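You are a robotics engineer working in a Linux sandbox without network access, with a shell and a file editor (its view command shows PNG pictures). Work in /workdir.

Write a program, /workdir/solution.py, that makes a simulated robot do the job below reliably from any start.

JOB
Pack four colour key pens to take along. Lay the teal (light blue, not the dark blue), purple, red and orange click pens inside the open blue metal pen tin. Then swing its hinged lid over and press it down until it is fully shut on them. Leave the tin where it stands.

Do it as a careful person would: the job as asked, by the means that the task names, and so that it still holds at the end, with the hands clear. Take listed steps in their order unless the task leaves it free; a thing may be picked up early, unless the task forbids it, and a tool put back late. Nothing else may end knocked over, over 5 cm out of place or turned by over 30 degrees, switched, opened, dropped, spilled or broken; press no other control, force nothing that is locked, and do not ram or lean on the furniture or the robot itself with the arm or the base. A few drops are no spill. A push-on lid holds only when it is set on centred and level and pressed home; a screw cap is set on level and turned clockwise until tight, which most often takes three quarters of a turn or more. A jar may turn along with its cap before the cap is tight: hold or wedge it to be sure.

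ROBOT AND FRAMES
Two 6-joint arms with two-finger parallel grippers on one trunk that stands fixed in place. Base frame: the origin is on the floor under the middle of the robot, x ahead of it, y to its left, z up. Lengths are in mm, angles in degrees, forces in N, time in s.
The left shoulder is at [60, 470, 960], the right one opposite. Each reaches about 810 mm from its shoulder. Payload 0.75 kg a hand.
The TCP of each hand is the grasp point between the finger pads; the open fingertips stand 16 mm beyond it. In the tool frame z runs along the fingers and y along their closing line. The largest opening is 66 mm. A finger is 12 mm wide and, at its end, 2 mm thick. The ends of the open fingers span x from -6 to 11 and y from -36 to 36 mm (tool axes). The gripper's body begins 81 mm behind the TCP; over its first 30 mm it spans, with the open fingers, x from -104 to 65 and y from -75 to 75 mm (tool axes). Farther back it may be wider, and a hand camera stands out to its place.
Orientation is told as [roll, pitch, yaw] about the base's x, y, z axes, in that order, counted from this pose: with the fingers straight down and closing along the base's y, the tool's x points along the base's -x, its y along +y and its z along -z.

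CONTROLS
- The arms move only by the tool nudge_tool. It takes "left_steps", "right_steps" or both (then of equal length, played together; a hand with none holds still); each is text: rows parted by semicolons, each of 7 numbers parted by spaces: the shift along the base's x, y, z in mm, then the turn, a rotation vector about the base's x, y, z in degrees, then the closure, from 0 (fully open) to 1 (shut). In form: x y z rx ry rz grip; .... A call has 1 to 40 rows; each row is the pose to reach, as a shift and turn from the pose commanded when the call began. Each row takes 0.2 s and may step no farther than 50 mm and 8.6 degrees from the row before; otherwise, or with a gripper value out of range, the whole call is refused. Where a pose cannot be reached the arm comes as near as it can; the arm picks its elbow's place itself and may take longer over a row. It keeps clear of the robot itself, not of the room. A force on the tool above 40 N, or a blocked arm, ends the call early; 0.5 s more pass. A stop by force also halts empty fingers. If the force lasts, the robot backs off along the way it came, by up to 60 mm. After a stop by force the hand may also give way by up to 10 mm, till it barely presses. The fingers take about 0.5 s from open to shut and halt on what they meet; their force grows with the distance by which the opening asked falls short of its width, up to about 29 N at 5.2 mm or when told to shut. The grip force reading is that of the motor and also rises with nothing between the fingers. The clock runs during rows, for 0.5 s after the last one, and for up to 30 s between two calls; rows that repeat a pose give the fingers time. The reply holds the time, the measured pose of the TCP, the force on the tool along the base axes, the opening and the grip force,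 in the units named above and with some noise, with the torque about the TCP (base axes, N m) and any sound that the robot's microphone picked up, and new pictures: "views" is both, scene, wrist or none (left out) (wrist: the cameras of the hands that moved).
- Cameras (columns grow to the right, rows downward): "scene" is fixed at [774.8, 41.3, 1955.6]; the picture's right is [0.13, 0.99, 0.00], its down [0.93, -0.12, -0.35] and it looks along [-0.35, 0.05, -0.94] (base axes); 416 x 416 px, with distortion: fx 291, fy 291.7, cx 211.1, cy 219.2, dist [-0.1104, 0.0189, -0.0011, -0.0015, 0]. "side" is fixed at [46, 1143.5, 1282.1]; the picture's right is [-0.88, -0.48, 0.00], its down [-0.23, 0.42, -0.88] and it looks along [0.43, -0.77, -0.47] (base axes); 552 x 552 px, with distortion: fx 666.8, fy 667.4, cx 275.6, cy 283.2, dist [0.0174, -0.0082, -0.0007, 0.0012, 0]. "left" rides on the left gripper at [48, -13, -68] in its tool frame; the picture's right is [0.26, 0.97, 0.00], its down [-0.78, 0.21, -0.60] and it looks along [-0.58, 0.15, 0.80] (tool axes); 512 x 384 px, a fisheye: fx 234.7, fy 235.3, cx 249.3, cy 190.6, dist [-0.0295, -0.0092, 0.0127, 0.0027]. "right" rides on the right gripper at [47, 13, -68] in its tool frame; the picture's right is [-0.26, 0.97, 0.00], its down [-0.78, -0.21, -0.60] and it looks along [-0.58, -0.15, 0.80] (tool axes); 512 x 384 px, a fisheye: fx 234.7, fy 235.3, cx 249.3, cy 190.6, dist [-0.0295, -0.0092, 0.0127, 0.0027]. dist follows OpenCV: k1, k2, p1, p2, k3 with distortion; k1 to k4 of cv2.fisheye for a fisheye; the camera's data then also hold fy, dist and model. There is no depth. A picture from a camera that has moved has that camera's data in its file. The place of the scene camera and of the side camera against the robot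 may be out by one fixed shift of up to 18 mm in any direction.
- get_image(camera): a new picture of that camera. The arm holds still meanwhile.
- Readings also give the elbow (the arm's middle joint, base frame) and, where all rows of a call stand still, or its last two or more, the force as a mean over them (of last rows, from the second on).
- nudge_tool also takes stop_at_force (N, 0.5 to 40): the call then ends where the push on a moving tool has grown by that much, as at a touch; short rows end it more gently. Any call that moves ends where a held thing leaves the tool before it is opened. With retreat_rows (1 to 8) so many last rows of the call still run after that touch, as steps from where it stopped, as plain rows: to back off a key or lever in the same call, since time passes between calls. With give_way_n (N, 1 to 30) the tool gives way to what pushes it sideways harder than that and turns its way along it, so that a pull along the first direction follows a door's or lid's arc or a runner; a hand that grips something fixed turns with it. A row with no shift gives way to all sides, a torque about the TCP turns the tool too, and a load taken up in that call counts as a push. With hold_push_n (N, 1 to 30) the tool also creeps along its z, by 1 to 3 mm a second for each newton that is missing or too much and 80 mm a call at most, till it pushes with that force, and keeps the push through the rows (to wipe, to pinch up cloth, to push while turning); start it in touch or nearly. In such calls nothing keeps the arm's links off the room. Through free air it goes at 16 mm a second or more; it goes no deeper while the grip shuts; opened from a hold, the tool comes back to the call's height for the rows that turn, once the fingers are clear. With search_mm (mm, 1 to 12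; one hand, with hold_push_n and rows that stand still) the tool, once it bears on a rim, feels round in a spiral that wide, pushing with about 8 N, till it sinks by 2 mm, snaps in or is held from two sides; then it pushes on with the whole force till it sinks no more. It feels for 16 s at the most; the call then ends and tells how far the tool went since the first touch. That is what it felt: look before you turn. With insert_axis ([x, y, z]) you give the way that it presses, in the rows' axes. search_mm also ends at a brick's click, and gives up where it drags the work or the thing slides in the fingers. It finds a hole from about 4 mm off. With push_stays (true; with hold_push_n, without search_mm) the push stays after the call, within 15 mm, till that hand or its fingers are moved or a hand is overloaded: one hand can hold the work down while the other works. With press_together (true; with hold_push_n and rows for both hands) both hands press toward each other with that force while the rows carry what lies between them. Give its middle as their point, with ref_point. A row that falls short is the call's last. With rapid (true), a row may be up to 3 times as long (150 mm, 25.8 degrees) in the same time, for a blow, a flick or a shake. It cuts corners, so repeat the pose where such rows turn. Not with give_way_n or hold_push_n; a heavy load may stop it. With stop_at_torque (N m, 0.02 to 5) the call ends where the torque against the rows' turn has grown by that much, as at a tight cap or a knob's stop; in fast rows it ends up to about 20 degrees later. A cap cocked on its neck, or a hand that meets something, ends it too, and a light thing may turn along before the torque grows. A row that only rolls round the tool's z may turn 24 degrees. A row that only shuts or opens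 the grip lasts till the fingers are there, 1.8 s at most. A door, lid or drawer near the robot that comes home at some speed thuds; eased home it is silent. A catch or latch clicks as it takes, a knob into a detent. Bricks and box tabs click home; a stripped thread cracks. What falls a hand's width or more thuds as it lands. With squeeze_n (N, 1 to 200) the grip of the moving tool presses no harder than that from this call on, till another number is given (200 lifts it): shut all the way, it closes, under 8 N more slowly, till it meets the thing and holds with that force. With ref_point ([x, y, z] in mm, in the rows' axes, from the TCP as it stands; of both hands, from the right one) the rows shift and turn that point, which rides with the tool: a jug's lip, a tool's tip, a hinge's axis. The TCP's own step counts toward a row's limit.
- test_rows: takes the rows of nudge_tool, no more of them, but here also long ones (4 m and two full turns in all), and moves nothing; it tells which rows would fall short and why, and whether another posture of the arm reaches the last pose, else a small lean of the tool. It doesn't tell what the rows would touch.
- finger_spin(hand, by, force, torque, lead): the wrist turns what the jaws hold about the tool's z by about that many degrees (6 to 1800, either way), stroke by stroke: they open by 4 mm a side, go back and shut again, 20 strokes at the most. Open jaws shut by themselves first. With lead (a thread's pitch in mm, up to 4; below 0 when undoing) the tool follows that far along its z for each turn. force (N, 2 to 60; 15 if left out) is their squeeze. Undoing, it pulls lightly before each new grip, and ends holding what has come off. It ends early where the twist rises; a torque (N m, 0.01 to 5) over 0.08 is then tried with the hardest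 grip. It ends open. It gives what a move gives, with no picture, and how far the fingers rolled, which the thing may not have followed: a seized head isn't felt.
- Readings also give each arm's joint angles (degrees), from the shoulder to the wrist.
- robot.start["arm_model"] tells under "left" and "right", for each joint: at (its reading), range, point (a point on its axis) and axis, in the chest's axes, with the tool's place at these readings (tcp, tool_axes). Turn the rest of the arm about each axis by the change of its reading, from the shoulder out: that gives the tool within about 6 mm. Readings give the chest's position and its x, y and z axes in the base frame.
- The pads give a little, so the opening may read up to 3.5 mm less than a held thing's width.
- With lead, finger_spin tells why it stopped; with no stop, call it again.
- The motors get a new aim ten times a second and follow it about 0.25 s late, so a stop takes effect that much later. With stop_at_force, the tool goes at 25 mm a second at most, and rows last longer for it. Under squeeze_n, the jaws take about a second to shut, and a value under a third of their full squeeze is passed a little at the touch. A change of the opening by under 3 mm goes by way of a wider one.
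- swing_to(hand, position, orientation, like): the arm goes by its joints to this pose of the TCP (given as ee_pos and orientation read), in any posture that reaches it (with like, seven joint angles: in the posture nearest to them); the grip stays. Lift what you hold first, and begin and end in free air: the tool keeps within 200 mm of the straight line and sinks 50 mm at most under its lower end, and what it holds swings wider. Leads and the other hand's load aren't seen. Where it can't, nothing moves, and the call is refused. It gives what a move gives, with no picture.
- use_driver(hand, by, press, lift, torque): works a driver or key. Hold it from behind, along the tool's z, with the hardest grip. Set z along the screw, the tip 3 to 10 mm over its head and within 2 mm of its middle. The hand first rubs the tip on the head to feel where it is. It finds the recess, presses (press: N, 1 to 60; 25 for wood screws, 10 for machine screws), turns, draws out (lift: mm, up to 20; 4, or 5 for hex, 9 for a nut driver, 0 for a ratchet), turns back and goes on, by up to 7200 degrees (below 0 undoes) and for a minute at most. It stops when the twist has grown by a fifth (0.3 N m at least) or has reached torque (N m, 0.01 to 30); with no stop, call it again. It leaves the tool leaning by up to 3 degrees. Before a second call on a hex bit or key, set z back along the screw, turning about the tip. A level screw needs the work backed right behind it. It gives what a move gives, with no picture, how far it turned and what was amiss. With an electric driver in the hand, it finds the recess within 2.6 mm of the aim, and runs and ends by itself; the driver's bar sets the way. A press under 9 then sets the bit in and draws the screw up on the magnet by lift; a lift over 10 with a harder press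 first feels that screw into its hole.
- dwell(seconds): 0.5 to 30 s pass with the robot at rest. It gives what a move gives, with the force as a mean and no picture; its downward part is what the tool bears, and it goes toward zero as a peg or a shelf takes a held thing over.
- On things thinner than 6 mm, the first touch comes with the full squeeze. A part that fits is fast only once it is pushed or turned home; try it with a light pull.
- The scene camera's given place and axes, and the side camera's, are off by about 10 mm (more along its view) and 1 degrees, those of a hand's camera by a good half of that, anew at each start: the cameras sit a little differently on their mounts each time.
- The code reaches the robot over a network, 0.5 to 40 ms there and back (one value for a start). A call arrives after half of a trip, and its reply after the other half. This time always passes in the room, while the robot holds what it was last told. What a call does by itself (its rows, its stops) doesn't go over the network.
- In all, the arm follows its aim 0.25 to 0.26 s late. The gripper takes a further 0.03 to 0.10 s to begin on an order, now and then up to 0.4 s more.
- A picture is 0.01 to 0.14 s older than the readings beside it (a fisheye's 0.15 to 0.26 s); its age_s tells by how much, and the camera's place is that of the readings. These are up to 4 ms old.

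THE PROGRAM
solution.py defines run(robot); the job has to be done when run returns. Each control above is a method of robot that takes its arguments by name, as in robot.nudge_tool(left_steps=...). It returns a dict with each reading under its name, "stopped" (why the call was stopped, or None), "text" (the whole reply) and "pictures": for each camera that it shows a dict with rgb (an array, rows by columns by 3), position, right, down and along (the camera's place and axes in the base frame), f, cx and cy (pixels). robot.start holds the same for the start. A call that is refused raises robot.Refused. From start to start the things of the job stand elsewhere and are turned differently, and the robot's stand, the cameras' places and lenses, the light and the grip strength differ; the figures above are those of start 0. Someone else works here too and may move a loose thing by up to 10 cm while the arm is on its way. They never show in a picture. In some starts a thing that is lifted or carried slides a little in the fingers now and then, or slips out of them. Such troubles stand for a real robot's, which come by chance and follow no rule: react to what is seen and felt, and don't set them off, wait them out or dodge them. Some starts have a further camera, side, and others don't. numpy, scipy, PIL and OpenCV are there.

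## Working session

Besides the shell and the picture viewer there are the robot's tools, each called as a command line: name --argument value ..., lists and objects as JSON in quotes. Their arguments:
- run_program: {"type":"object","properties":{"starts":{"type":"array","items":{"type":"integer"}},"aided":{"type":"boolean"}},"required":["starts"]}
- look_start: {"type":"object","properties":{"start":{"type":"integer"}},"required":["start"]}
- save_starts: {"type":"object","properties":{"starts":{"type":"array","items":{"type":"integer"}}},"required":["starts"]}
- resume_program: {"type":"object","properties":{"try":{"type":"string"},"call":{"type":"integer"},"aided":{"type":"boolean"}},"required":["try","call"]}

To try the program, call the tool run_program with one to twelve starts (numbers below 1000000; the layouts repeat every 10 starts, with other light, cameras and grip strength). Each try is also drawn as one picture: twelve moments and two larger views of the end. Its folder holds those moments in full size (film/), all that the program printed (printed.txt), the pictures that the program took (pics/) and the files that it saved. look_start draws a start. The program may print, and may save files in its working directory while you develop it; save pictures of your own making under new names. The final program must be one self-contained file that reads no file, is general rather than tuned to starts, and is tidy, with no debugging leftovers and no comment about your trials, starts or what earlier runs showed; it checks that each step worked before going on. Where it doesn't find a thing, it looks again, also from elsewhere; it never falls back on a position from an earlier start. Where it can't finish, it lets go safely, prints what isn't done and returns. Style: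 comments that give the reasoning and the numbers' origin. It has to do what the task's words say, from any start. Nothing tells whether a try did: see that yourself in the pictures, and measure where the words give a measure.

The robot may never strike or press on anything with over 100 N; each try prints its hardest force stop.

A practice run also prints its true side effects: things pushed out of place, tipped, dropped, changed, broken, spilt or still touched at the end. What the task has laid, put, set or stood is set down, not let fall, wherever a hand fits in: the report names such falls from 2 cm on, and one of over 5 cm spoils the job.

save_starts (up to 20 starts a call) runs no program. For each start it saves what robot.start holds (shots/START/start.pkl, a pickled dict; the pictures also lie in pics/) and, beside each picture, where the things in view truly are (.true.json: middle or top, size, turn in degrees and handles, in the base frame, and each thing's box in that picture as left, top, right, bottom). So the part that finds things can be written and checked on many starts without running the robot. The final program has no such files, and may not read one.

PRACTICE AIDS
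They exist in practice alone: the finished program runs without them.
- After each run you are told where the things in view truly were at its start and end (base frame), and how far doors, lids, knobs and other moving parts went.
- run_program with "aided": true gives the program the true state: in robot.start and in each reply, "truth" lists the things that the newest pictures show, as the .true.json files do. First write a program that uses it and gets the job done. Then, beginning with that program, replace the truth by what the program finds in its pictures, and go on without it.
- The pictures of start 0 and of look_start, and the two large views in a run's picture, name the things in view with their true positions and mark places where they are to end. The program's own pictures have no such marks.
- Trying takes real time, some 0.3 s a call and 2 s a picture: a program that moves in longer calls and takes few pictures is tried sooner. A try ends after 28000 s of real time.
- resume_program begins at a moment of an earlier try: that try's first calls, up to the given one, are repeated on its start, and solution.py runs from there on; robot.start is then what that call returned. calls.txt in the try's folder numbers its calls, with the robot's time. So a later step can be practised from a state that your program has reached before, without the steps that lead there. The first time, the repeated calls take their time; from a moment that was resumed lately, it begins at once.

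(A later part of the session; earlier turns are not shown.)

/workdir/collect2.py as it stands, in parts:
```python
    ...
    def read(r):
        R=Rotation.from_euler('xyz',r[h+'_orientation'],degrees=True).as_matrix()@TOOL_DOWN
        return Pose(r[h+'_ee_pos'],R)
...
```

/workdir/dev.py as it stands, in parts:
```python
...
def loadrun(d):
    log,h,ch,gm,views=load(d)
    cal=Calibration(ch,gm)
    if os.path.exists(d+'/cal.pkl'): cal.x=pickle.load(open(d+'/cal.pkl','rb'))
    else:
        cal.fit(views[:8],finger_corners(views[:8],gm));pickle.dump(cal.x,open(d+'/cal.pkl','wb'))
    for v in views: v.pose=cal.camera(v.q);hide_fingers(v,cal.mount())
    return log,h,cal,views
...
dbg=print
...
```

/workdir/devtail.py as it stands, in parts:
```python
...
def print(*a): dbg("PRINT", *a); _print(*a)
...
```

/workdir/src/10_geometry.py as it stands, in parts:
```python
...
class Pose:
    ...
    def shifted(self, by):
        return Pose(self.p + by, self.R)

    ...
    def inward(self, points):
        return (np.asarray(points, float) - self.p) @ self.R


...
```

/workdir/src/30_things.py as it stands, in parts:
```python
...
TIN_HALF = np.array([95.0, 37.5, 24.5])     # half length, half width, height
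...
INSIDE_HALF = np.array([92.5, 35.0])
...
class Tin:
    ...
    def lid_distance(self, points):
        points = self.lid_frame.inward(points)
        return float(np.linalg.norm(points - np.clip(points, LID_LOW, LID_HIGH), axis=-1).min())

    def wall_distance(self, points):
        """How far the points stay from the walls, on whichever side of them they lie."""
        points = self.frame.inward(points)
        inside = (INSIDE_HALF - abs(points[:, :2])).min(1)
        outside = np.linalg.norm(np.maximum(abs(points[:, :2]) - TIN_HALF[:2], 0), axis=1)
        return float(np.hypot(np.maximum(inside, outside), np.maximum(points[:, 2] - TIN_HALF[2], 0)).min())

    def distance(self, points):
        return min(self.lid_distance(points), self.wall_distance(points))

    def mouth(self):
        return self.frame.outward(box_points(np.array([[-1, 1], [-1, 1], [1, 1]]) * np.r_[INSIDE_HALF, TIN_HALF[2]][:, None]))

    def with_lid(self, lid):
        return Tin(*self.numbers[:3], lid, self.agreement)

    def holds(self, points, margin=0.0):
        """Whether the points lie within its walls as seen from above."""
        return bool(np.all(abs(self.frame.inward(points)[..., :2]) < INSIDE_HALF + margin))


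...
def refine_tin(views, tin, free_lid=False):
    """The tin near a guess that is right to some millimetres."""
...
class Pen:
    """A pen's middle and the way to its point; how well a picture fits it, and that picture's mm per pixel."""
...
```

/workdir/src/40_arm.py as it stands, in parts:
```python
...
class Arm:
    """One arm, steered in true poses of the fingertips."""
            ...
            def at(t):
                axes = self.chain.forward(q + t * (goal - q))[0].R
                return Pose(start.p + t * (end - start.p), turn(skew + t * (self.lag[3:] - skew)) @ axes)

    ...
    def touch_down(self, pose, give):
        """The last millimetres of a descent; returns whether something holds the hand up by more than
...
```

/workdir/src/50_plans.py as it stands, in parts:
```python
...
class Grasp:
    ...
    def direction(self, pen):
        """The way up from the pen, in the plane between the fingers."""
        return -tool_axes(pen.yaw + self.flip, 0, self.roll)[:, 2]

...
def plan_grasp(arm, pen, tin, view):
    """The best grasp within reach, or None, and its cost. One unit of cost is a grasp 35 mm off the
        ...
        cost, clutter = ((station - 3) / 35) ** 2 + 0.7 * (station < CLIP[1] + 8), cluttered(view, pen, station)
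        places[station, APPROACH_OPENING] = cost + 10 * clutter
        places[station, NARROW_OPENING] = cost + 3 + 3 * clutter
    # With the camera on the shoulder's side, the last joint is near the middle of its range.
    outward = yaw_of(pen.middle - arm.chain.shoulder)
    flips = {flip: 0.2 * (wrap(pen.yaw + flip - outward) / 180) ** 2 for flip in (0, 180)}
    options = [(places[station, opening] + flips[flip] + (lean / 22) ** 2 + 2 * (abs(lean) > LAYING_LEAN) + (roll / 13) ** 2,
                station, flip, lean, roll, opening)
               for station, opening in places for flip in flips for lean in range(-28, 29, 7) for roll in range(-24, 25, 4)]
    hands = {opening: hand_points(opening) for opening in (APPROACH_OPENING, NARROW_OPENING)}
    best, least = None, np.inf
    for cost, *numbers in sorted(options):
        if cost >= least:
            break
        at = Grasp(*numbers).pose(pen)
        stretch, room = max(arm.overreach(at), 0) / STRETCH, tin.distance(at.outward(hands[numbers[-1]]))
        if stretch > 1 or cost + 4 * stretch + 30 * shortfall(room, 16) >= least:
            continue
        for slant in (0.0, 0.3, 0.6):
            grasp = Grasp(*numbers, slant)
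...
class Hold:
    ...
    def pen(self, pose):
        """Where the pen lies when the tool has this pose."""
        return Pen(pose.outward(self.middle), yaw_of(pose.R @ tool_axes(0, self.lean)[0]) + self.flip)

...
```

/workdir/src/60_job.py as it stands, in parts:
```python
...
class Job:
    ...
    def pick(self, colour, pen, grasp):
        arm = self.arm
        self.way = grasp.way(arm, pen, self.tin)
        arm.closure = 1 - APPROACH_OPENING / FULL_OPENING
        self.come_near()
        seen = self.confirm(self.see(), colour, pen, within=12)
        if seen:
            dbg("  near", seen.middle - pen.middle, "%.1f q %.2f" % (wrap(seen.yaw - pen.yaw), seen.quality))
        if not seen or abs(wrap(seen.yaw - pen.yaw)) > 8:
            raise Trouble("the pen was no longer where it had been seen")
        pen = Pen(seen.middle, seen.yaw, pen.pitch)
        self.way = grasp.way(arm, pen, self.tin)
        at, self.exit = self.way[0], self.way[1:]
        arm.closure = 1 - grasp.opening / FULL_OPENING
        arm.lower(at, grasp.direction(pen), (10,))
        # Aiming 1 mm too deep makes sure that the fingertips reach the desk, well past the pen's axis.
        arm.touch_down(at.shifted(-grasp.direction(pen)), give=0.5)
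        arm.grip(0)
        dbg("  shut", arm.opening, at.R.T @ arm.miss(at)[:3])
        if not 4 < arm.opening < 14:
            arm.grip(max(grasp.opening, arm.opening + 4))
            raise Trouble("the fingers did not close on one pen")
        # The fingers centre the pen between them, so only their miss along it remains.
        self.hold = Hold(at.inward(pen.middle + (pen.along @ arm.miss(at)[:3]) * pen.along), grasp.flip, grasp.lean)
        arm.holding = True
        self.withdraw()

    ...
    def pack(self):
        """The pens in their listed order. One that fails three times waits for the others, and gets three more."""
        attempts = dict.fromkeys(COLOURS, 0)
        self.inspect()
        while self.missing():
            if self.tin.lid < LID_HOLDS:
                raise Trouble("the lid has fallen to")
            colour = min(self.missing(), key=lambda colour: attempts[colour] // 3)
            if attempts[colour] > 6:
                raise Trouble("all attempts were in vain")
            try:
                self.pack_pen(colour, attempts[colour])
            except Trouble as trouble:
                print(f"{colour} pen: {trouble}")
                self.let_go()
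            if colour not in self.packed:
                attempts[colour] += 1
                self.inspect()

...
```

run_program --starts '[240,241,243,248]' --aided true

```text
start 240: the program ran to its end; ended at 349 s after 209 calls; force stops 0; side effects: none; picture: runs/026_start240/film.png
truly, at the start (base frame, mm): teal click pen middle [316.0, 693.0, 765.0], turned -134.0 degrees; pen tin top [559.0, 503.0, 764.0], turned 58.0 degrees; purple click pen middle [713.0, 506.0, 765.0], turned -112.0 degrees; orange click pen middle [632.0, 328.0, 765.0], turned -32.0 degrees; red click pen middle [422.0, 556.0, 765.0], turned 166.0 degrees; pen tin lid middle [511.0, 533.0, 821.0], turned to 115.0 degrees (shut 0.0, open 115.0); red pen clip middle [465.0, 546.0, 772.0], turned to -0.0 degrees (shut 0.0, open 9.0); red pen button middle [484.0, 541.0, 765.0], slid to -0.0 (shut 0.0, open 8.0); orange pen clip middle [595.0, 352.0, 772.0], turned to -0.0 degrees (shut 0.0, open 9.0); pen tin middle [559.0, 503.0, 772.0], turned 58.0 degrees; teal pen clip middle [347.0, 725.0, 772.0], turned to -0.0 degrees (shut 0.0, open 9.0)
truly, at the end (base frame, mm): teal click pen middle [522.0, 510.0, 769.0], turned 60.0 degrees; pen tin top [552.0, 508.0, 764.0], turned 58.0 degrees; purple click pen middle [563.0, 495.0, 769.0], turned -122.0 degrees; orange click pen middle [543.0, 495.0, 769.0], turned 58.0 degrees; red click pen middle [535.0, 508.0, 769.0], turned -122.0 degrees; pen tin lid middle [553.0, 507.0, 786.0], turned to -0.0 degrees (shut 0.0, open 115.0); red pen clip middle [553.0, 550.0, 771.0], turned to -0.0 degrees (shut 0.0, open 9.0); red pen button middle [569.0, 562.0, 769.0], slid to -0.0 (shut 0.0, open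 8.0); pen tin middle [552.0, 508.0, 772.0], turned 58.0 degrees; purple pen button middle [597.0, 549.0, 769.0], slid to -0.0 (shut 0.0, open 8.0); purple pen clip middle [592.0, 529.0, 766.0], turned to -0.0 degrees (shut 0.0, open 9.0); orange pen clip middle [514.0, 461.0, 771.0], turned to -0.0 degrees (shut 0.0, open 9.0); teal pen clip middle [493.0, 475.0, 766.0], turned to -0.0 degrees (shut 0.0, open 9.0); teal pen button middle [490.0, 455.0, 769.0], slid to -0.0 (shut 0.0, open 8.0); lime green pen button middle [610.0, 651.0, 765.0], slid to -0.0 (shut 0.0, open 8.0); blue pen clip middle [631.0, 650.0, 769.0], turned to -0.0 degrees (shut 0.0, open 9.0)
truly, parts that move: pen tin lid turns from 0 (shut) to 115 (open) degrees: 115 at the start, -0 to 115 on the way, -0 at the end; red pen clip turns from 0 (shut) to 9 (open) degrees: -0 at the start, -0 to -0 on the way, -0 at the end; red pen button slides from 0 (shut) to 8 (open) mm: -0 at the start, -0 to -0 on the way, -0 at the end; orange pen clip turns from 0 (shut) to 9 (open) degrees: -0 at the start, -0 to -0 on the way, -0 at the end; teal pen clip turns from 0 (shut) to 9 (open) degrees: -0 at the start, -0 to -0 on the way, -0 at the end; lime green pen button slides from 0 (shut) to 8 (open) mm: -0 at the start, -0 to -0 on the way, -0 at the end; blue pen clip turns from 0 (shut) to 9 (open) degrees: -0 at the start, -0 to -0 on the way, -0 at the end; lime green pen clip turns from 0 (shut) to 9 (open) degrees: -0 at the start, -0 to -0 on the way, -0 at the end
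teal pen: FAULT put
red pen: FAULT put
orange pen: FAULT put
The four pens lie in the tin, and its lid is shut.
real 649 s cpu 46 s calls 210

start 241: the program ran to its end; ended at 462 s after 274 calls; force stops 0; side effects: pen teal on the floor; pen purple on the floor; pen red on the floor; pen tin was pushed out of place; pen tin was dropped, not set down; picture: runs/026_start241/film.png
truly, at the start (base frame, mm): teal click pen middle [695.0, -461.0, 765.0], turned -62.0 degrees; pen tin top [506.0, -575.0, 764.0], turned 144.0 degrees; purple click pen middle [439.0, -823.0, 765.0], turned -167.0 degrees; orange click pen middle [362.0, -612.0, 765.0], turned 2.0 degrees; red click pen middle [578.0, -400.0, 765.0], turned 67.0 degrees; pen tin lid middle [472.0, -620.0, 821.0], turned to 115.0 degrees (shut 0.0, open 115.0); orange pen clip middle [317.0, -613.0, 772.0], turned to -0.0 degrees (shut 0.0, open 9.0); pen tin middle [506.0, -575.0, 772.0], turned 144.0 degrees; red pen clip middle [561.0, -441.0, 772.0], turned to -0.0 degrees (shut 0.0, open 9.0)
truly, at the end (base frame, mm): teal click pen middle [-130.0, -954.0, 5.0], turned -147.0 degrees; purple click pen middle [-180.0, -816.0, 5.0], turned 5.0 degrees; orange click pen middle [509.0, -552.0, 765.0], turned -36.0 degrees; red click pen middle [-111.0, -1019.0, 5.0], turned -160.0 degrees; pen tin lid middle [-288.0, -572.0, 30.0], turned to 5.8 degrees (shut 0.0, open 115.0)
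truly, parts that move: pen tin lid turns from 0 (shut) to 115 (open) degrees: 115 at the start, 5.8 to 115 on the way, 5.8 at the end; orange pen clip turns from 0 (shut) to 9 (open) degrees: -0 at the start, -0 to -0 on the way, -0 at the end; red pen clip turns from 0 (shut) to 9 (open) degrees: -0 at the start, -0 to -0 on the way, -0 at the end; blue pen clip turns from 0 (shut) to 9 (open) degrees: -0 at the start, -0 to -0 on the way, -0 at the end; purple pen clip turns from 0 (shut) to 9 (open) degrees: -0 at the start, -0 to -0 on the way, -0 at the end; green pen clip turns from 0 (shut) to 9 (open) degrees: -0 at the start, -0 to -0 on the way, -0 at the end; teal pen clip turns from 0 (shut) to 9 (open) degrees: -0 at the start, -0 to -0 on the way, -0 at the end; orange pen button slides from 0 (shut) to 8 (open) mm: -0 at the start, -0 to -0 on the way, -0 at the end
teal pen: FAULT put
red pen: FAULT put
orange pen: FAULT put
orange pen: the tin was not seen; coming in again
orange pen: the tin was not seen; coming in again
orange pen: the tin was not seen
Stopped: the tin was not seen. Not done: the orange pen, the lid
real 1023 s cpu 86 s calls 275

start 243: the program ran to its end; ended at 471 s after 285 calls; force stops 0; side effects: none; picture: runs/026_start243/film.png
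truly, at the start (base frame, mm): teal click pen middle [300.0, 931.0, 765.0], turned 138.0 degrees; pen tin top [476.0, 540.0, 764.0], turned 46.0 degrees; purple click pen middle [701.0, 587.0, 765.0], turned 54.0 degrees; orange click pen middle [619.0, 416.0, 765.0], turned 11.0 degrees; red click pen middle [435.0, 815.0, 765.0], turned -10.0 degrees; pen tin lid middle [436.0, 580.0, 821.0], turned to 115.0 degrees (shut 0.0, open 115.0); pen tin middle [476.0, 540.0, 772.0], turned 46.0 degrees; orange pen clip middle [575.0, 407.0, 772.0], turned to -0.0 degrees (shut 0.0, open 9.0)
truly, at the end (base frame, mm): teal click pen middle [450.0, 566.0, 769.0], turned 45.0 degrees; pen tin top [471.0, 545.0, 764.0], turned 45.0 degrees; purple click pen middle [476.0, 534.0, 769.0], turned -132.0 degrees; orange click pen middle [467.0, 550.0, 769.0], turned 47.0 degrees; red click pen middle [460.0, 558.0, 769.0], turned 47.0 degrees; pen tin lid middle [472.0, 544.0, 786.0], turned to -0.0 degrees (shut 0.0, open 115.0); pen tin middle [471.0, 545.0, 772.0], turned 45.0 degrees; orange pen clip middle [434.0, 520.0, 775.0], turned to -0.0 degrees (shut 0.0, open 9.0); purple pen clip middle [501.0, 572.0, 766.0], turned to -0.0 degrees (shut 0.0, open 9.0); red pen clip middle [426.0, 529.0, 774.0], turned to -0.0 degrees (shut 0.0, open 9.0); lime green click pen middle [592.0, 686.0, 765.0], turned -34.0 degrees; blue pen clip middle [560.0, 721.0, 769.0], turned to -0.0 degrees (shut 0.0, open 9.0); blue click pen middle [599.0, 699.0, 765.0], turned -37.0 degrees; green pen clip middle [547.0, 844.0, 769.0], turned to -0.0 degrees (shut 0.0, open 9.0); brown click pen middle [578.0, 860.0, 765.0], turned 47.0 degrees; green click pen middle [571.0, 881.0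, 765.0], turned 49.0 degrees
truly, parts that move: pen tin lid turns from 0 (shut) to 115 (open) degrees: 115 at the start, -0 to 115 on the way, -0 at the end; orange pen clip turns from 0 (shut) to 9 (open) degrees: -0 at the start, -0 to -0 on the way, -0 at the end; purple pen clip turns from 0 (shut) to 9 (open) degrees: -0 at the start, -0 to -0 on the way, -0 at the end; red pen clip turns from 0 (shut) to 9 (open) degrees: -0 at the start, -0 to -0 on the way, -0 at the end; green pen clip turns from 0 (shut) to 9 (open) degrees: -0 at the start, -0 to -0 on the way, -0 at the end; right table drawer slides from 0 (shut) to 300 (open) mm: 0 at the start, 0 to 0 on the way, 0 at the end; teal pen clip turns from 0 (shut) to 9 (open) degrees: -0 at the start, -0 to -0 on the way, -0 at the end; purple pen button slides from 0 (shut) to 8 (open) mm: -0 at the start, -0 to -0 on the way, -0 at the end
teal pen: FAULT put
purple pen: FAULT put
purple pen: the fingers did not close on one pen
purple pen: the fingers did not close on one pen
The four pens lie in the tin, and its lid is shut.
real 915 s cpu 69 s calls 286

start 248: the program ran to its end; ended at 576 s after 367 calls; force stops 0; side effects: none; picture: runs/026_start248/film.png
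truly, at the start (base frame, mm): teal click pen middle [395.0, 751.0, 765.0], turned 126.0 degrees; pen tin top [462.0, 544.0, 764.0], turned -139.0 degrees; purple click pen middle [695.0, 463.0, 765.0], turned -31.0 degrees; orange click pen middle [681.0, 364.0, 765.0], turned 104.0 degrees; red click pen middle [289.0, 717.0, 765.0], turned 120.0 degrees; pen tin lid middle [499.0, 502.0, 821.0], turned to 115.0 degrees (shut 0.0, open 115.0); pen tin middle [462.0, 544.0, 772.0], turned -139.0 degrees; red pen clip middle [311.0, 678.0, 772.0], turned to -0.0 degrees (shut 0.0, open 9.0); teal pen clip middle [422.0, 715.0, 772.0], turned to -0.0 degrees (shut 0.0, open 9.0); purple pen clip middle [657.0, 486.0, 772.0], turned to -0.0 degrees (shut 0.0, open 9.0); blue pen clip middle [560.0, 720.0, 769.0], turned to -0.0 degrees (shut 0.0, open 9.0); lime green click pen middle [592.0, 686.0, 765.0], turned -34.0 degrees
truly, at the end (base frame, mm): teal click pen middle [508.0, 554.0, 769.0], turned 56.0 degrees; pen tin top [492.0, 531.0, 764.0], turned -137.0 degrees; purple click pen middle [482.0, 538.0, 769.0], turned 55.0 degrees; orange click pen middle [508.0, 506.0, 769.0], turned -137.0 degrees; red click pen middle [506.0, 518.0, 771.0], turned 44.0 degrees; pen tin lid middle [491.0, 532.0, 786.0], turned to -0.0 degrees (shut 0.0, open 115.0); orange pen clip middle [543.0, 535.0, 776.0], turned to -0.0 degrees (shut 0.0, open 9.0); pen tin middle [492.0, 531.0, 772.0], turned -137.0 degrees; orange pen button middle [555.0, 550.0, 769.0], slid to -0.0 (shut 0.0, open 8.0); purple pen clip middle [450.0, 505.0, 766.0], turned to -0.0 degrees (shut 0.0, open 9.0); lime green click pen middle [592.0, 686.0, 765.0], turned -34.0 degrees; blue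 pen clip middle [560.0, 720.0, 769.0], turned to -0.0 degrees (shut 0.0, open 9.0); lime green pen clip middle [559.0, 717.0, 765.0], turned to -0.0 degrees (shut 0.0, open 9.0); blue click pen middle [599.0, 698.0, 765.0], turned -37.0 degrees; green pen clip middle [547.0, 843.0, 769.0], turned to -0.0 degrees (shut 0.0, open 9.0); brown click pen middle [578.0, 860.0, 765.0], turned 47.0 degrees
truly, parts that move: pen tin lid turns from 0 (shut) to 115 (open) degrees: 115 at the start, -0 to 115 on the way, -0 at the end; red pen clip turns from 0 (shut) to 9 (open) degrees: -0 at the start, -0 to -0 on the way, -0 at the end; teal pen clip turns from 0 (shut) to 9 (open) degrees: -0 at the start, -0 to -0 on the way, -0 at the end; purple pen clip turns from 0 (shut) to 9 (open) degrees: -0 at the start, -0 to -0 on the way, -0 at the end; blue pen clip turns from 0 (shut) to 9 (open) degrees: -0 at the start, -0 to -0 on the way, -0 at the end; green pen clip turns from 0 (shut) to 9 (open) degrees: -0 at the start, -0 to -0 on the way, -0 at the end; orange pen clip turns from 0 (shut) to 9 (open) degrees: -0 at the start, -0 to -0 on the way, -0 at the end; red pen button slides from 0 (shut) to 8 (open) mm: -0 at the start, -0 to -0 on the way, -0 at the end
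teal pen: FAULT put
red pen: FAULT put
red pen: the fingers did not close on one pen
red pen: the fingers met something on the way down
red pen: the fingers met something on the way down
red pen: the fingers met something on the way down
The four pens lie in the tin, and its lid is shut.
real 1139 s cpu 94 s calls 368
```

```bash
cd /workdir && for s in 241; do echo == $s; cat runs/026_start$s/dbg.txt | grep -v "desk within" | cut -c1-140 | sed -n '1,200p' | grep -A100 "FAULT put (10"; done
```

```text
== 241
[106] FAULT put (10, -46, 0, 22)
[114] PRINT red pen: FAULT put
[117]   tin [-3.6 -4.5  0.2  4.7] 0.97
[117]     teal [ 50.8  17.9 -84.6 -34. ] q 0.98 
[117]     purple [-74.7  15.9  69.8  28.4] q 1.00 
[117]     red [ 84.3 -52.4 -60.7 -54.8] q 1.00 
[126]   measured ['0.99', '0.99', '1.00'] [ 518.5 -542.9  764.7] -38.2 3.9
[126]   measured ['0.99', '0.99', '1.00'] [ 518.5 -542.9  764.7] -38.2 3.9
[126] red [ 518.5 -542.9  765. ] q 1.00 [3, 0, 0, -24, 14.0, 0.0] cost 16.7
[131]   near [2.7 0.1 0. ] -1.1 q 0.99
[135]   shut 8.8 [ 1.7 -0.7  0.9]
[140]   tin [ 0.6 -0.2  0.2  0. ] 0.95
[140]   lane 11 18 (-16, 19) room 6.8
[150]   down [-0.4  0.4 -3.2]
[156]   tin [-0.6  0.6 -0.2  0. ] 0.97
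[156]     teal [ 50.4  15.9 -86.3 -32.5] q 0.98 
[156]     purple [-76.   20.3  68.3  34.9] q 0.90 
[156]     red [ 71.6  26.1 -72.1   6.3] q 0.98 
[159] orange [ 350.6 -619.4  765. ] q 0.98 [-7, 0, -14, 0, 30.0, 0.3] cost 0.8
[164]   near [ 3.6  0.3 -0. ] -0.2 q 0.91
[167]   shut 8.8 [-1.   0.5 -0.3]
[169] FAULT put (-20, -15, -25, 33)
[177] PRINT orange pen: FAULT put
[180]   tin [ 0.2 -0.5  0.2  0. ] 0.97
[180]     teal [ 50.6  16.1 -85.8 -33.2] q 0.99 
[180]     purple [-75.7  20.5  68.6  34.4] q 0.91 
[180]     red [ 72.3  25.7 -71.3   6.2] q 0.98 
[180]     orange [ 48.3 -25.9 -96.6 -30.9] q 0.96 crossing
[186]   tin [0. 0. 0. 0.] 0.97
[192]   measured ['0.94', '0.94', '0.95'] [ 528.  -585.   777.7] -35.9 3.0
[192]   measured ['0.99', '1.00', '0.99'] [ 526.7 -584.1  777.6] -35.8 2.8
[192] orange [ 526.7 -584.1  777.6] q 1.00 [23, 0, 0, 0, 30.0, 0.0] cost 32.7
[197]   near [1.1 0.1 0. ] -0.9 q 0.82
[201]   shut 11.4 [-1.4  0.4 -1.6]
[206]   tin [ -28.4 -118.9   43.8   20.1] 0.89
[209]   tin [-82.8 -88.8 -27.   20.2] 0.89
[212]   tin [-72.   -5.4 -24.8   0. ] 0.82
[215]   tin [-66.   33.4 -25.2   3. ] 0.81
[218]   tin [-60.4 -34.7  44.1   3. ] 0.82
[218] PRINT orange pen: the tin was not seen; coming in again
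[221]   tin [-114.4  -32.2  -25.3   27.5] 0.89
[224]   tin [-114.5   29.1  -24.2   27.4] 0.89
[227]   tin [-33.2  81.6 -24.2   7.2] 0.82
[230]   tin [-18.6  55.2 -34.2  22.4] 0.80
[233]   tin [ 18.6  58.2 -33.6  21. ] 0.80
[233] PRINT orange pen: the tin was not seen; coming in again
[236]   tin [-31.4  32.9  16.4   9.8] 0.75
[239]   tin [ 23.4  72.6 -30.8  25.2] 0.61
[242]   tin [ 24.  -12.    5.2  30.4] 0.77
[245]   tin [ 21.4 -21.4   8.4  30. ] 0.76
[246]    [sound] 246 heard: thud, thud, thud
[247]    [sound] 247 heard: thud, thud
[248]   tin [ 2.   7.1 -1.   8.2] 0.14
[248] PRINT orange pen: the tin was not seen
[261]   tin [ 2.   5.8 -1.4 24. ] 0.16
[264]   tin [0.6 9.4 0.6 2.2] 0.31
[267]   tin [-5.2 12.6  4.  24. ] 0.34
[270]   tin [-2.3 11.8 -2.2 20.2] 0.40
[274]   tin [-2.6 19.4  7.4 30.9] 0.38
[274] PRINT Stopped: the tin was not seen. Not done: the orange pen, the lid
[274] PRINT real 1023 s cpu 86 s calls 275
```

```bash
cd /workdir && for s in 243 248; do echo == $s; cat runs/026_start$s/dbg.txt | grep -v "desk within\|lane\|down \[" | cut -c1-140 | awk '/FAULT put \(/{f=1} f' | grep -v "^\[[0-9]*\]     " | awk '!/measured/ || ++n%2==0' | head -64; done
```

```text
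== 243
[40] FAULT put (0, -25, 50, 33)
[48] PRINT teal pen: FAULT put
[51]   tin [-0.2  0.   0.   0. ] 0.98
[60]   measured ['0.94', '1.00', '0.99'] [588.7 504.9 763.7] 70.5 -1.1
[60] teal [588.7 504.9 765. ] q 1.00 [3, 0, 0, 0, 30.0, 0.0] cost 0.0
[65]   near [-0.   0.7  0. ] -0.1 q 0.99
[68]   shut 8.5 [-1.6 -0.1 -2. ]
[73]   tin [0. 0. 0. 0.] 0.97
[88]   tin [-0.5 -0.2 -0.2 -0.4] 0.98
[91] purple [713.4 579.  765. ] q 0.98 [-7, 180, 21, 12, 30.0, 0.0] cost 2.0
[97]   near [-0.9 -1.8  0. ] 0.4 q 1.00
[101]   shut 8.9 [ 0.4 -0.2  0.4]
[103] FAULT put (10, -46, 0, 22)
[112] PRINT purple pen: FAULT put
[115]   tin [-2.   1.1  0.4  3.4] 0.96
[124]   measured ['0.93', '0.98', '0.98'] [525.9 515.7 767.7] -135.7 -0.3
[124] purple [525.9 515.7 765. ] q 1.00 [3, 180, 0, 0, 14.0, 0.0] cost 34.5
[129]   near [-0.6  0.8 -0. ] -0.3 q 1.00
[133]   shut 0.0 [3.7 6.  7.3]
[134] PRINT purple pen: the fingers did not close on one pen
[139]   tin [0.  0.6 0.  3. ] 0.95
[148]   measured ['0.92', '0.99', '0.99'] [526.2 516.4 765.5] -135.7 -0.3
[148] purple [526.2 516.4 765. ] q 1.00 [3, 180, 0, 0, 14.0, 0.0] cost 34.5
[153]   near [-0.2  1.  -0. ] 0.3 q 1.00
[157]   shut 0.0 [2.3 3.3 7.6]
[158] PRINT purple pen: the fingers did not close on one pen
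[163]   tin [-1.2  1.4  0.   0. ] 0.95
[166] red [448.2 812.2 765. ] q 1.00 [3, 0, 0, 0, 30.0, 0.0] cost 0.0
[171]   near [ 1.2 -0.2  0. ] 0.4 q 0.99
[175]   shut 8.7 [-0.9  1.1 -1.9]
[180]   tin [ 0.6 -0.2  0.   0.4] 0.93
[195]   tin [-0.4  0.   0.   0. ] 0.96
[198] orange [628.2 410.5 765. ] q 0.99 [-7, 0, 0, 0, 30.0, 0.0] cost 0.1
[203]   near [-0.2 -0.1 -0. ] 0.4 q 0.99
[207]   shut 8.6 [-0.5  0.3 -2.1]
[212]   tin [ 0.  -0.2  0.   0.4] 0.92
[227]   tin [0.2 0.  0.  0. ] 0.96
[233]   tin [0. 0. 0. 0.] 0.95
[239]   measured ['0.93', '0.99', '0.99'] [526.6 516.8 764.5] -135.8 -1.8
[239] purple [526.6 516.8 765. ] q 1.00 [-7, 180, 0, 24, 14.0, 0.0] cost 30.3
[244]   near [0.6 0.6 0. ] 0.6 q 0.99
[247]   shut 8.6 [ 0.7  0.  -0.8]
[252]   tin [0.2 0.6 0.  0. ] 0.97
[267]   tin [ 1.8 -2.  -0.2 -0.4] 0.98
[280]    [sound] 280 heard: click
[280]   press 1 [-3.1  3.3 -2.5] True
[285]   tin [0.6 1.4 0.2 1.6] 0.97
[285] PRINT The four pens lie in the tin, and its lid is shut.
[285] PRINT real 915 s cpu 69 s calls 286
== 248
[40] FAULT put (0, -25, 50, 33)
[48] PRINT teal pen: FAULT put
[51]   tin [ 0.2 -0.2  0.2 -0.8] 0.98
[54] purple [696.2 458.7 765. ] q 0.99 [-7, 0, -21, 0, 30.0, 0.0] cost 1.0
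[59]   near [0.7 0.4 0. ] -0.9 q 0.97
[63]   shut 8.9 [ 0.   0.8 -0.7]
[68]   tin [-0.2 -0.8  0.4 -0.8] 0.98
[84]   tin [ 0.2 -0.2 -0.2 -0.4] 0.98
[93]   measured ['0.95', '1.00', '0.99'] [486.5 552.5 769.1] 61.7 -2.7
[96] red [293.8 711.3 765. ] q 0.99 [3, 0, 0, 0, 30.0, 0.0] cost 0.0
[101]   near [-0.2  0.4  0. ] 0.1 q 1.00
[104]   shut 8.9 [-0.4 -0.9 -2.1]
[106] FAULT put (10, -46, 0, 22)
[114] PRINT red pen: FAULT put
[117]   tin [ 3.  -3.8  0.   1.2] 0.98
[126]   measured ['0.95', '0.99', '1.00'] [489.4 550.  769.6] 61.6 -1.5
[135]   measured ['0.96', '0.99', '0.99'] [431.9 568.8 765.7] 39.9 4.5
[135] red [431.9 568.8 765. ] q 1.00 [-37, 0, -7, -24, 14.0, 0.0] cost 33.5
[140]   near [ 1.9  2.1 -0. ] -1.0 q 0.96
[144]   shut 0.2 [ 1.5  3.2 -0.5]
[145] PRINT red pen: the fingers did not close on one pen
[150]   tin [ 4.6 -5.2  3.8  3.3] 0.98
[159]   measured ['0.99', '0.99', '0.98'] [494.9 544.4 768.4] 64.8 -2.6
[168]   measured ['1.00', '0.99', '0.97'] [442.4 560.7 768.7] 42.9 0.3
[168] red [442.4 560.7 765. ] q 1.00 [3, 0, 0, 0, 14.0, 0.0] cost 34.5
[173]   near [ 1.7  1.1 -0. ] -1.2 q 0.99
[174] PRINT red pen: the fingers met something on the way down
[178]   tin [2.9 0.9 0.  0. ] 0.98
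[187]   measured ['0.96', '0.99', '0.99'] [498.  545.3 768.7] 64.6 -1.2
[191] orange [682.8 355.1 765. ] q 0.96 [13, 180, -14, 12, 30.0, 0.0] cost 1.4
[196]   near [ 0.  -1.4 -0. ] -0.2 q 0.98
[199]   shut 8.7 [ 1.2 -0.1 -0.5]
[204]   tin [ 0.6 -0.2 -0.2  0. ] 0.98
[220]   tin [0.  0.2 0.  0. ] 0.98
[226]   tin [-0.2 -0.4  0.   0. ] 0.98
[232]   measured ['0.97', '0.99', '1.00'] [494.2 547.6 768.8] 60.6 -1.7
[238]   tin [0. 0. 0. 0.] 0.98
[244]   measured ['0.99', '0.99', '0.98'] [443.7 559.6 768.7] 43.0 0.0
[244] red [443.7 559.6 765. ] q 1.00 [3, 0, 0, 0, 14.0, 0.0] cost 34.5
[249]   near [ 1.3  1.1 -0. ] -1.2 q 1.00
[250] PRINT red pen: the fingers met something on the way down
[254]   tin [ 5.7  1.3 -0.2 -0.2] 0.98
[260]   tin [ 0.2  0.   0.  -0.4] 0.98
[266]   measured ['0.97', '0.99', '0.99'] [499.8 548.9 769.3] 60.1 -1.5
[272]   tin [ 0.   0.4 -0.2 -0.4] 0.98
[278]   measured ['0.99', '1.00', '0.99'] [445.4 558.1 767.4] 42.9 -0.5
[278] red [445.4 558.1 765. ] q 1.00 [3, 0, 0, 0, 14.0, 0.0] cost 34.5
[283]   near [ 0.8  1.  -0. ] -1.2 q 0.99
[284] PRINT red pen: the fingers met something on the way down
[288]   tin [ 3.1  0.  -0.2  0. ] 0.98
[294]   tin [-0.2  0.   0.   0. ] 0.98
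[300]   measured ['0.97', '0.99', '0.99'] [503.1 549.2 769.2] 60.0 -1.6
[309]   measured ['1.00', '1.00', '1.00'] [445.7 557.9 766.4] 42.5 -0.5
[309] red [445.7 557.9 765. ] q 1.00 [3, 0, 0, 0, 14.0, 0.0] cost 34.5
[314]   near [1.  1.3 0. ] -0.6 q 0.99
[317]   shut 8.8 [ 0.1 -0.1 -2.5]
[322]   tin [ 4.6 -4.2 -1.   2.2] 0.95
[337]   tin [-1.5  2.  -0.2 -0.8] 0.98
[343]   tin [-0.4 -0.2  0.  -0.9] 0.98
[349]   measured ['0.99', '0.99', '0.99'] [504.5 547.7 767.9] 56.9 -3.7
[362]    [sound] 362 heard: click
[362]   press 1 [ 1.3  0.3 -0.9] True
[367]   tin [ 4.6 -0.2 -0.4 -0.9] 0.97
[367] PRINT The four pens lie in the tin, and its lid is shut.
```

```bash
cd /workdir && python3 - <<'EOF'
p='src/30_things.py';s=open(p).read()
a=s.index('    def wall_distance(self');b=s.index('    def mouth(self')
s=s[:a]+'''    def wall_distance(self, points):
        """How far a thing stays from the walls, on the side of its lowest point; below 0 if it cuts them."""
        inside = self.holds(points[np.argmin(points[:, 2])])
        points = self.frame.inward(points)
        beside = (INSIDE_HALF - abs(points[:, :2])).min(1) if inside else (abs(points[:, :2]) - TIN_HALF[:2]).max(1)
        above = points[:, 2] - TIN_HALF[2]
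        return float(np.where(np.minimum(beside, above) > 0, np.hypot(beside, above), np.maximum(beside, above)).min())

    def distance(self, points):
        """The room to walls and lid. A touch of the lid may throw it over, so it counts as 8 mm into a wall."""
        lid = self.lid_distance(points)
        return min(self.wall_distance(points), lid, 2 * lid - 8)

'''+s[b:]
open(p,'w').write(s)
p='src/50_plans.py';s=open(p).read()
s=s.replace("for roll in range(-24, 25, 4)]","for roll in range(-28, 29, 4)]")
s=s.replace('''    best, least = None, np.inf
    for cost, *numbers''','''    best, least = None, 65.0                # beyond this, the hand would touch the lid or straddle a wall
    for cost, *numbers''')
open(p,'w').write(s)
p='src/60_job.py';s=open(p).read()
s=s.replace('''        arm.touch_down(at.shifted(-grasp.direction(pen)), give=0.5)
''','''        # A rolled hand lands on one open finger and keeps its load, to sink on as the fingers shut.
        arm.touch_down(at.shifted(-grasp.direction(pen)), give=0.5 if abs(grasp.roll) < 6 else np.inf)
''')
s=s.replace('''        if not 4 < arm.opening < 14:
''','''        # A pen reads about 8.7 mm, or 12 with its clip. Near the tin, 2 mm more may be the wall.
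        if not 4 < arm.opening < (9.8 if self.tin.holds(at.p, 20) else 14):
''')
s=s.replace('''"""The pens in their listed order. One that fails three times waits for the others, and gets three more."""''','''"""The pens in their listed order. One that has failed three times waits for the others."""''')
open(p,'w').write(s)
EOF
cat > t22.py <<'EOF'
from dev import *
import re
class R: pass
def case(d,k,colour,pen,tinn):
    log,h,cal,views=loadrun(d)
    r=R();r.start=log[0][2];arm=Arm(r,h);arm.calibration=cal
    v=[v for v in views if v.k<=k][-3]
    tin=refine_tin([v],Tin(*tinn))
    for lid in (115,92):
        t=time.time();g,c=plan_grasp(arm,pen,tin.with_lid(lid),v)
        print(d,tin.frame.inward(pen.points(2)).ravel(),lid,g and list(vars(g).values()),'%.1f'%c,'%.1fs'%(time.time()-t))
def tin_at(d,k):
    txt=open(d+'/dbg.txt').read()
    n=np.array(list(map(float,re.search(r'survey tin \[([^\]]*)\]',txt).group(1).split())))
    for kk,x in re.findall(r'\[(\d+)\]   tin \[([^\]]*)\]',txt):
        if int(kk)<=k: n[:3]+=np.array(list(map(float,x.split())))[:3]
    return n
for d,k,p in (('runs/026_start241',192,Pen([526.7,-584.1,777.6],-35.8,2.8)),('runs/026_start241',126,Pen([518.5,-542.9,765],-38.2)),('runs/026_start243',124,Pen([525.9,515.7,765],-135.7)),('runs/026_start248',135,Pen([431.9,568.8,765],39.9)),('runs/026_start248',168,Pen([442.4,560.7,765],42.9)),('runs/025_start234',179,Pen([414.2,-559.6,777.8],-34.9,7.1))):
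    case(d,k,'',p,tin_at(d,k))
EOF
python3 t22.py; grep "cost" runs/022_start215/dbg.txt
```

```text
runs/026_start241 [ 50.6 -24.9  14.1 -94.1 -29.6  21.1] 115 [23, 180, -7, -8, 14.0, 0.0] 53.4 5.7s
runs/026_start241 [ 50.6 -24.9  14.1 -94.1 -29.6  21.1] 92 [43, 180, -7, 0, 14.0, 0.0] 57.7 5.2s
runs/026_start241 [ 82.6 -55.4   5.  -62.4 -53.9   5. ] 115 [-7, 0, -7, -28, 14.0, 0.0] 15.6 6.0s
runs/026_start241 [ 82.6 -55.4   5.  -62.4 -53.9   5. ] 92 [-7, 0, -7, -28, 14.0, 0.0] 15.6 5.5s
runs/026_start243 [ 85.4 -47.    5.  -59.6 -45.    5. ] 115 [-7, 180, 7, 28, 14.0, 0.0] 38.8 6.1s
runs/026_start243 [ 85.4 -47.    5.  -59.6 -45.    5. ] 92 [-7, 180, 7, 28, 14.0, 0.0] 38.8 5.7s
runs/026_start248 [ 77.3 -50.1   5.  -67.7 -46.9   5. ] 115 [-37, 0, -7, -28, 14.0, 0.0] 29.8 4.9s
runs/026_start248 [ 77.3 -50.1   5.  -67.7 -46.9   5. ] 92 [-37, 0, -7, -28, 14.0, 0.0] 29.8 4.9s
runs/026_start248 [ 71.8 -47.7   5.  -73.1 -41.8   5. ] 115 [-47, 0, -7, -28, 14.0, 0.0] 39.0 4.6s
runs/026_start248 [ 71.8 -47.7   5.  -73.1 -41.8   5. ] 92 [-47, 0, -7, -28, 14.0, 0.0] 39.0 5.0s
runs/025_start234 [ 67.1  25.9   8.8 -69.1 -20.6  26.8] 115 [13, 0, 7, -4, 14.0, 0.0] 5.5 1.5s
runs/025_start234 [ 67.1  25.9   8.8 -69.1 -20.6  26.8] 92 [23, 180, -14, 12, 14.0, 0.0] 11.6 3.7s
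[30] teal [464.7 600.4 765. ] q 0.99 [3, 0, 0, 0, 30.0, 0.0] cost 0.0
[61] purple [710.9 502.4 765. ] q 0.98 [-37, 180, -21, -24, 30.0, 0.0] cost 13.4
[75] purple [710.7 502.7 765. ] q 0.98 [3, 180, -21, -8, 30.0, 0.0] cost 1.8
[115] red [473.3 751.6 765. ] q 0.99 [3, 180, 0, 0, 30.0, 0.0] cost 0.0
[146] orange [612.3 383.3 765. ] q 0.99 [13, 0, -7, -4, 30.0, 0.3] cost 0.7
```

```bash
cd /workdir && cat build.sh && ls src && wc -l src/*.py && cat src/00_header.py src/10*.py
```

```text
cd /workdir; (cat src/*.py devtail.py; echo "FAULTS = {$1}") > solution.py; python3 -c "import solution"
00_header.py
10_geometry.py
20_calibration.py
30_things.py
40_arm.py
50_plans.py
60_job.py
    7 src/00_header.py
  144 src/10_geometry.py
  225 src/20_calibration.py
  358 src/30_things.py
  176 src/40_arm.py
  156 src/50_plans.py
  443 src/60_job.py
 1509 total
"""Pack the teal, purple, red and orange click pens into the blue tin and shut its lid.

The arm on the tin's side does the whole job, guided by its hand camera. It first calibrates itself
on the desk's grain, since its readings are some degrees off. It then pinches each pen with the
fingertips, lays it on a free strip of the tin's floor and looks whether it lies there. At last it
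pushes the lid over from behind and presses it home. Lengths are in mm, angles in degrees.
"""
import cv2
import numpy as np
from scipy import ndimage
from scipy.spatial.transform import Rotation

# ---------------------------------------------------------------- geometry

UP = np.array([0.0, 0.0, 1.0])
TOOL_DOWN = np.diag([-1.0, 1.0, -1.0])      # tool axes at orientation [0, 0, 0]
TIP = np.array([0.0, 0.0, 16.0])            # the fingertips, from the TCP in tool axes
FULL_OPENING = 66.0
DESK = 760.0                                # desk top; the calibration refers all heights to it


def turn(rotvec):
    return Rotation.from_rotvec(rotvec, degrees=True).as_matrix()


def rotvec(matrix):
    return Rotation.from_matrix(matrix).as_rotvec(degrees=True)


def heading(yaw):
    """Level unit vector at this yaw."""
    return np.array([np.cos(np.radians(yaw)), np.sin(np.radians(yaw)), 0.0])


def yaw_of(vector):
    return float(np.degrees(np.arctan2(vector[1], vector[0])))


def wrap(angle, period=360.0):
    return (angle + period / 2) % period - period / 2


class Pose:
    """A place p and axes R (columns)."""

    def __init__(self, p, R):
        self.p, self.R = np.array(p, float), np.array(R, float)

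    def __matmul__(self, other):
        return Pose(self.p + self.R @ other.p, self.R @ other.R)

    def inverse(self):
        return Pose(-self.R.T @ self.p, self.R.T)

    def shifted(self, by):
        return Pose(self.p + by, self.R)

    def outward(self, points):
        return np.asarray(points, float) @ self.R.T + self.p

    def inward(self, points):
        return (np.asarray(points, float) - self.p) @ self.R


class Lens:
    """Maps between directions in a camera's axes (right, down, along) and pixels."""

    def __init__(self, picture):
        self.f = np.array([picture["f"], picture.get("fy", picture["f"])], float)
        self.c = np.array([picture["cx"], picture["cy"]], float)
        self.k = np.array(picture.get("dist", np.zeros(5)), float)
        self.fisheye = picture.get("model") == "fisheye"

    def _spread(self, angle):
        a2, k = angle * angle, self.k
        return 1 + a2 * (k[0] + a2 * (k[1] + a2 * (k[2] + a2 * k[3])))

    def pixels(self, points):
        x, y, z = points[..., 0], points[..., 1], points[..., 2]
        if self.fisheye:
            r = np.hypot(x, y) + 1e-9
            angle = np.arctan2(r, z)
            gain = angle * self._spread(angle) / r
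            return np.stack([x * gain, y * gain], -1) * self.f + self.c
        # The polynomial folds back far outside the picture, so the radius is capped there.
        z = np.maximum(z, np.hypot(x, y) / 1.6 + 1e-9)
        x, y = x / z, y / z
        r2 = x * x + y * y
        k1, k2, p1, p2, k3 = self.k
        gain = 1 + r2 * (k1 + r2 * (k2 + r2 * k3))
        return np.stack([x * gain + 2 * p1 * x * y + p2 * (r2 + 2 * x * x),
                         y * gain + 2 * p2 * x * y + p1 * (r2 + 2 * y * y)], -1) * self.f + self.c

    def rays(self, pixels):
        d = (np.asarray(pixels, float) - self.c) / self.f
        if self.fisheye:
            r = np.linalg.norm(d, axis=-1) + 1e-12
            angle = r
            for _ in range(10):
                angle = r / self._spread(angle)
            return np.concatenate([d * (np.sin(angle) / r)[..., None], np.cos(angle)[..., None]], -1)
        d = cv2.undistortPoints(d.reshape(-1, 1, 2), np.eye(3), self.k).reshape(d.shape)
        d = np.concatenate([d, np.ones(d.shape[:-1] + (1,))], -1)
        return d / np.linalg.norm(d, axis=-1, keepdims=True)


def camera_pose(picture):
    """The camera's pose as given, with its rounded axes made orthogonal again."""
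    u, _, vt = np.linalg.svd(np.array([picture["right"], picture["down"], picture["along"]], float).T)
    return Pose(picture["position"], u @ vt)


class Chain:
    """The arm's six joints as robot.start describes them. Poses are those of the fingertips."""

    def __init__(self, start, hand):
        model = start["arm_model"][hand]
        self.used = [i for i, axis in enumerate(model["axis"]) if np.linalg.norm(axis) > 0.5]
        chest = Pose(start["chest position"], np.array(start["chest axes"]).T)
        self.at = np.array(model["at"])[self.used]
        self.limits = np.array(model["range"])[self.used]
        axes = np.array(model["axis"])[self.used] @ chest.R.T
        self.axes = axes / np.linalg.norm(axes, axis=1, keepdims=True)
        self.points = chest.outward(np.array(model["point"])[self.used])
        tool = Rotation.from_matrix(np.array(model["tool_axes"]).T).as_matrix()
        self.tips = chest @ Pose(model["tcp"], tool) @ Pose(TIP, np.eye(3))
        self.shoulder = self.points[1]

    def forward(self, q):
        """The fingertips' pose, and each joint's axis and a point on it."""
        R, t = np.eye(3), np.zeros(3)
        axes, points = [], []
        for axis, point, step in zip(self.axes, self.points, turn(self.axes * (q - self.at)[:, None])):
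            axes.append(R @ axis)
            points.append(R @ point + t)
            R = R @ step
            t = points[-1] - R @ point
        return Pose(t, R) @ self.tips, np.array(axes), np.array(points)

    def solve(self, pose, q):
        """Joint angles for a pose, by damped Newton steps from q; None if it is out of reach."""
        q = np.array(q, float)
        for _ in range(40):
            now, axes, points = self.forward(q)
            miss = np.r_[pose.p - now.p, 4 * rotvec(pose.R @ now.R.T)]
            if np.abs(miss).max() < 0.02:
                return q
            J = np.r_[np.radians(np.cross(axes, now.p - points)).T, 4 * axes.T]
            step = np.linalg.solve(J.T @ J + 0.002 * np.eye(6), J.T @ miss)
            q += step / max(1.0, np.abs(step).max() / 25)
        return None
```

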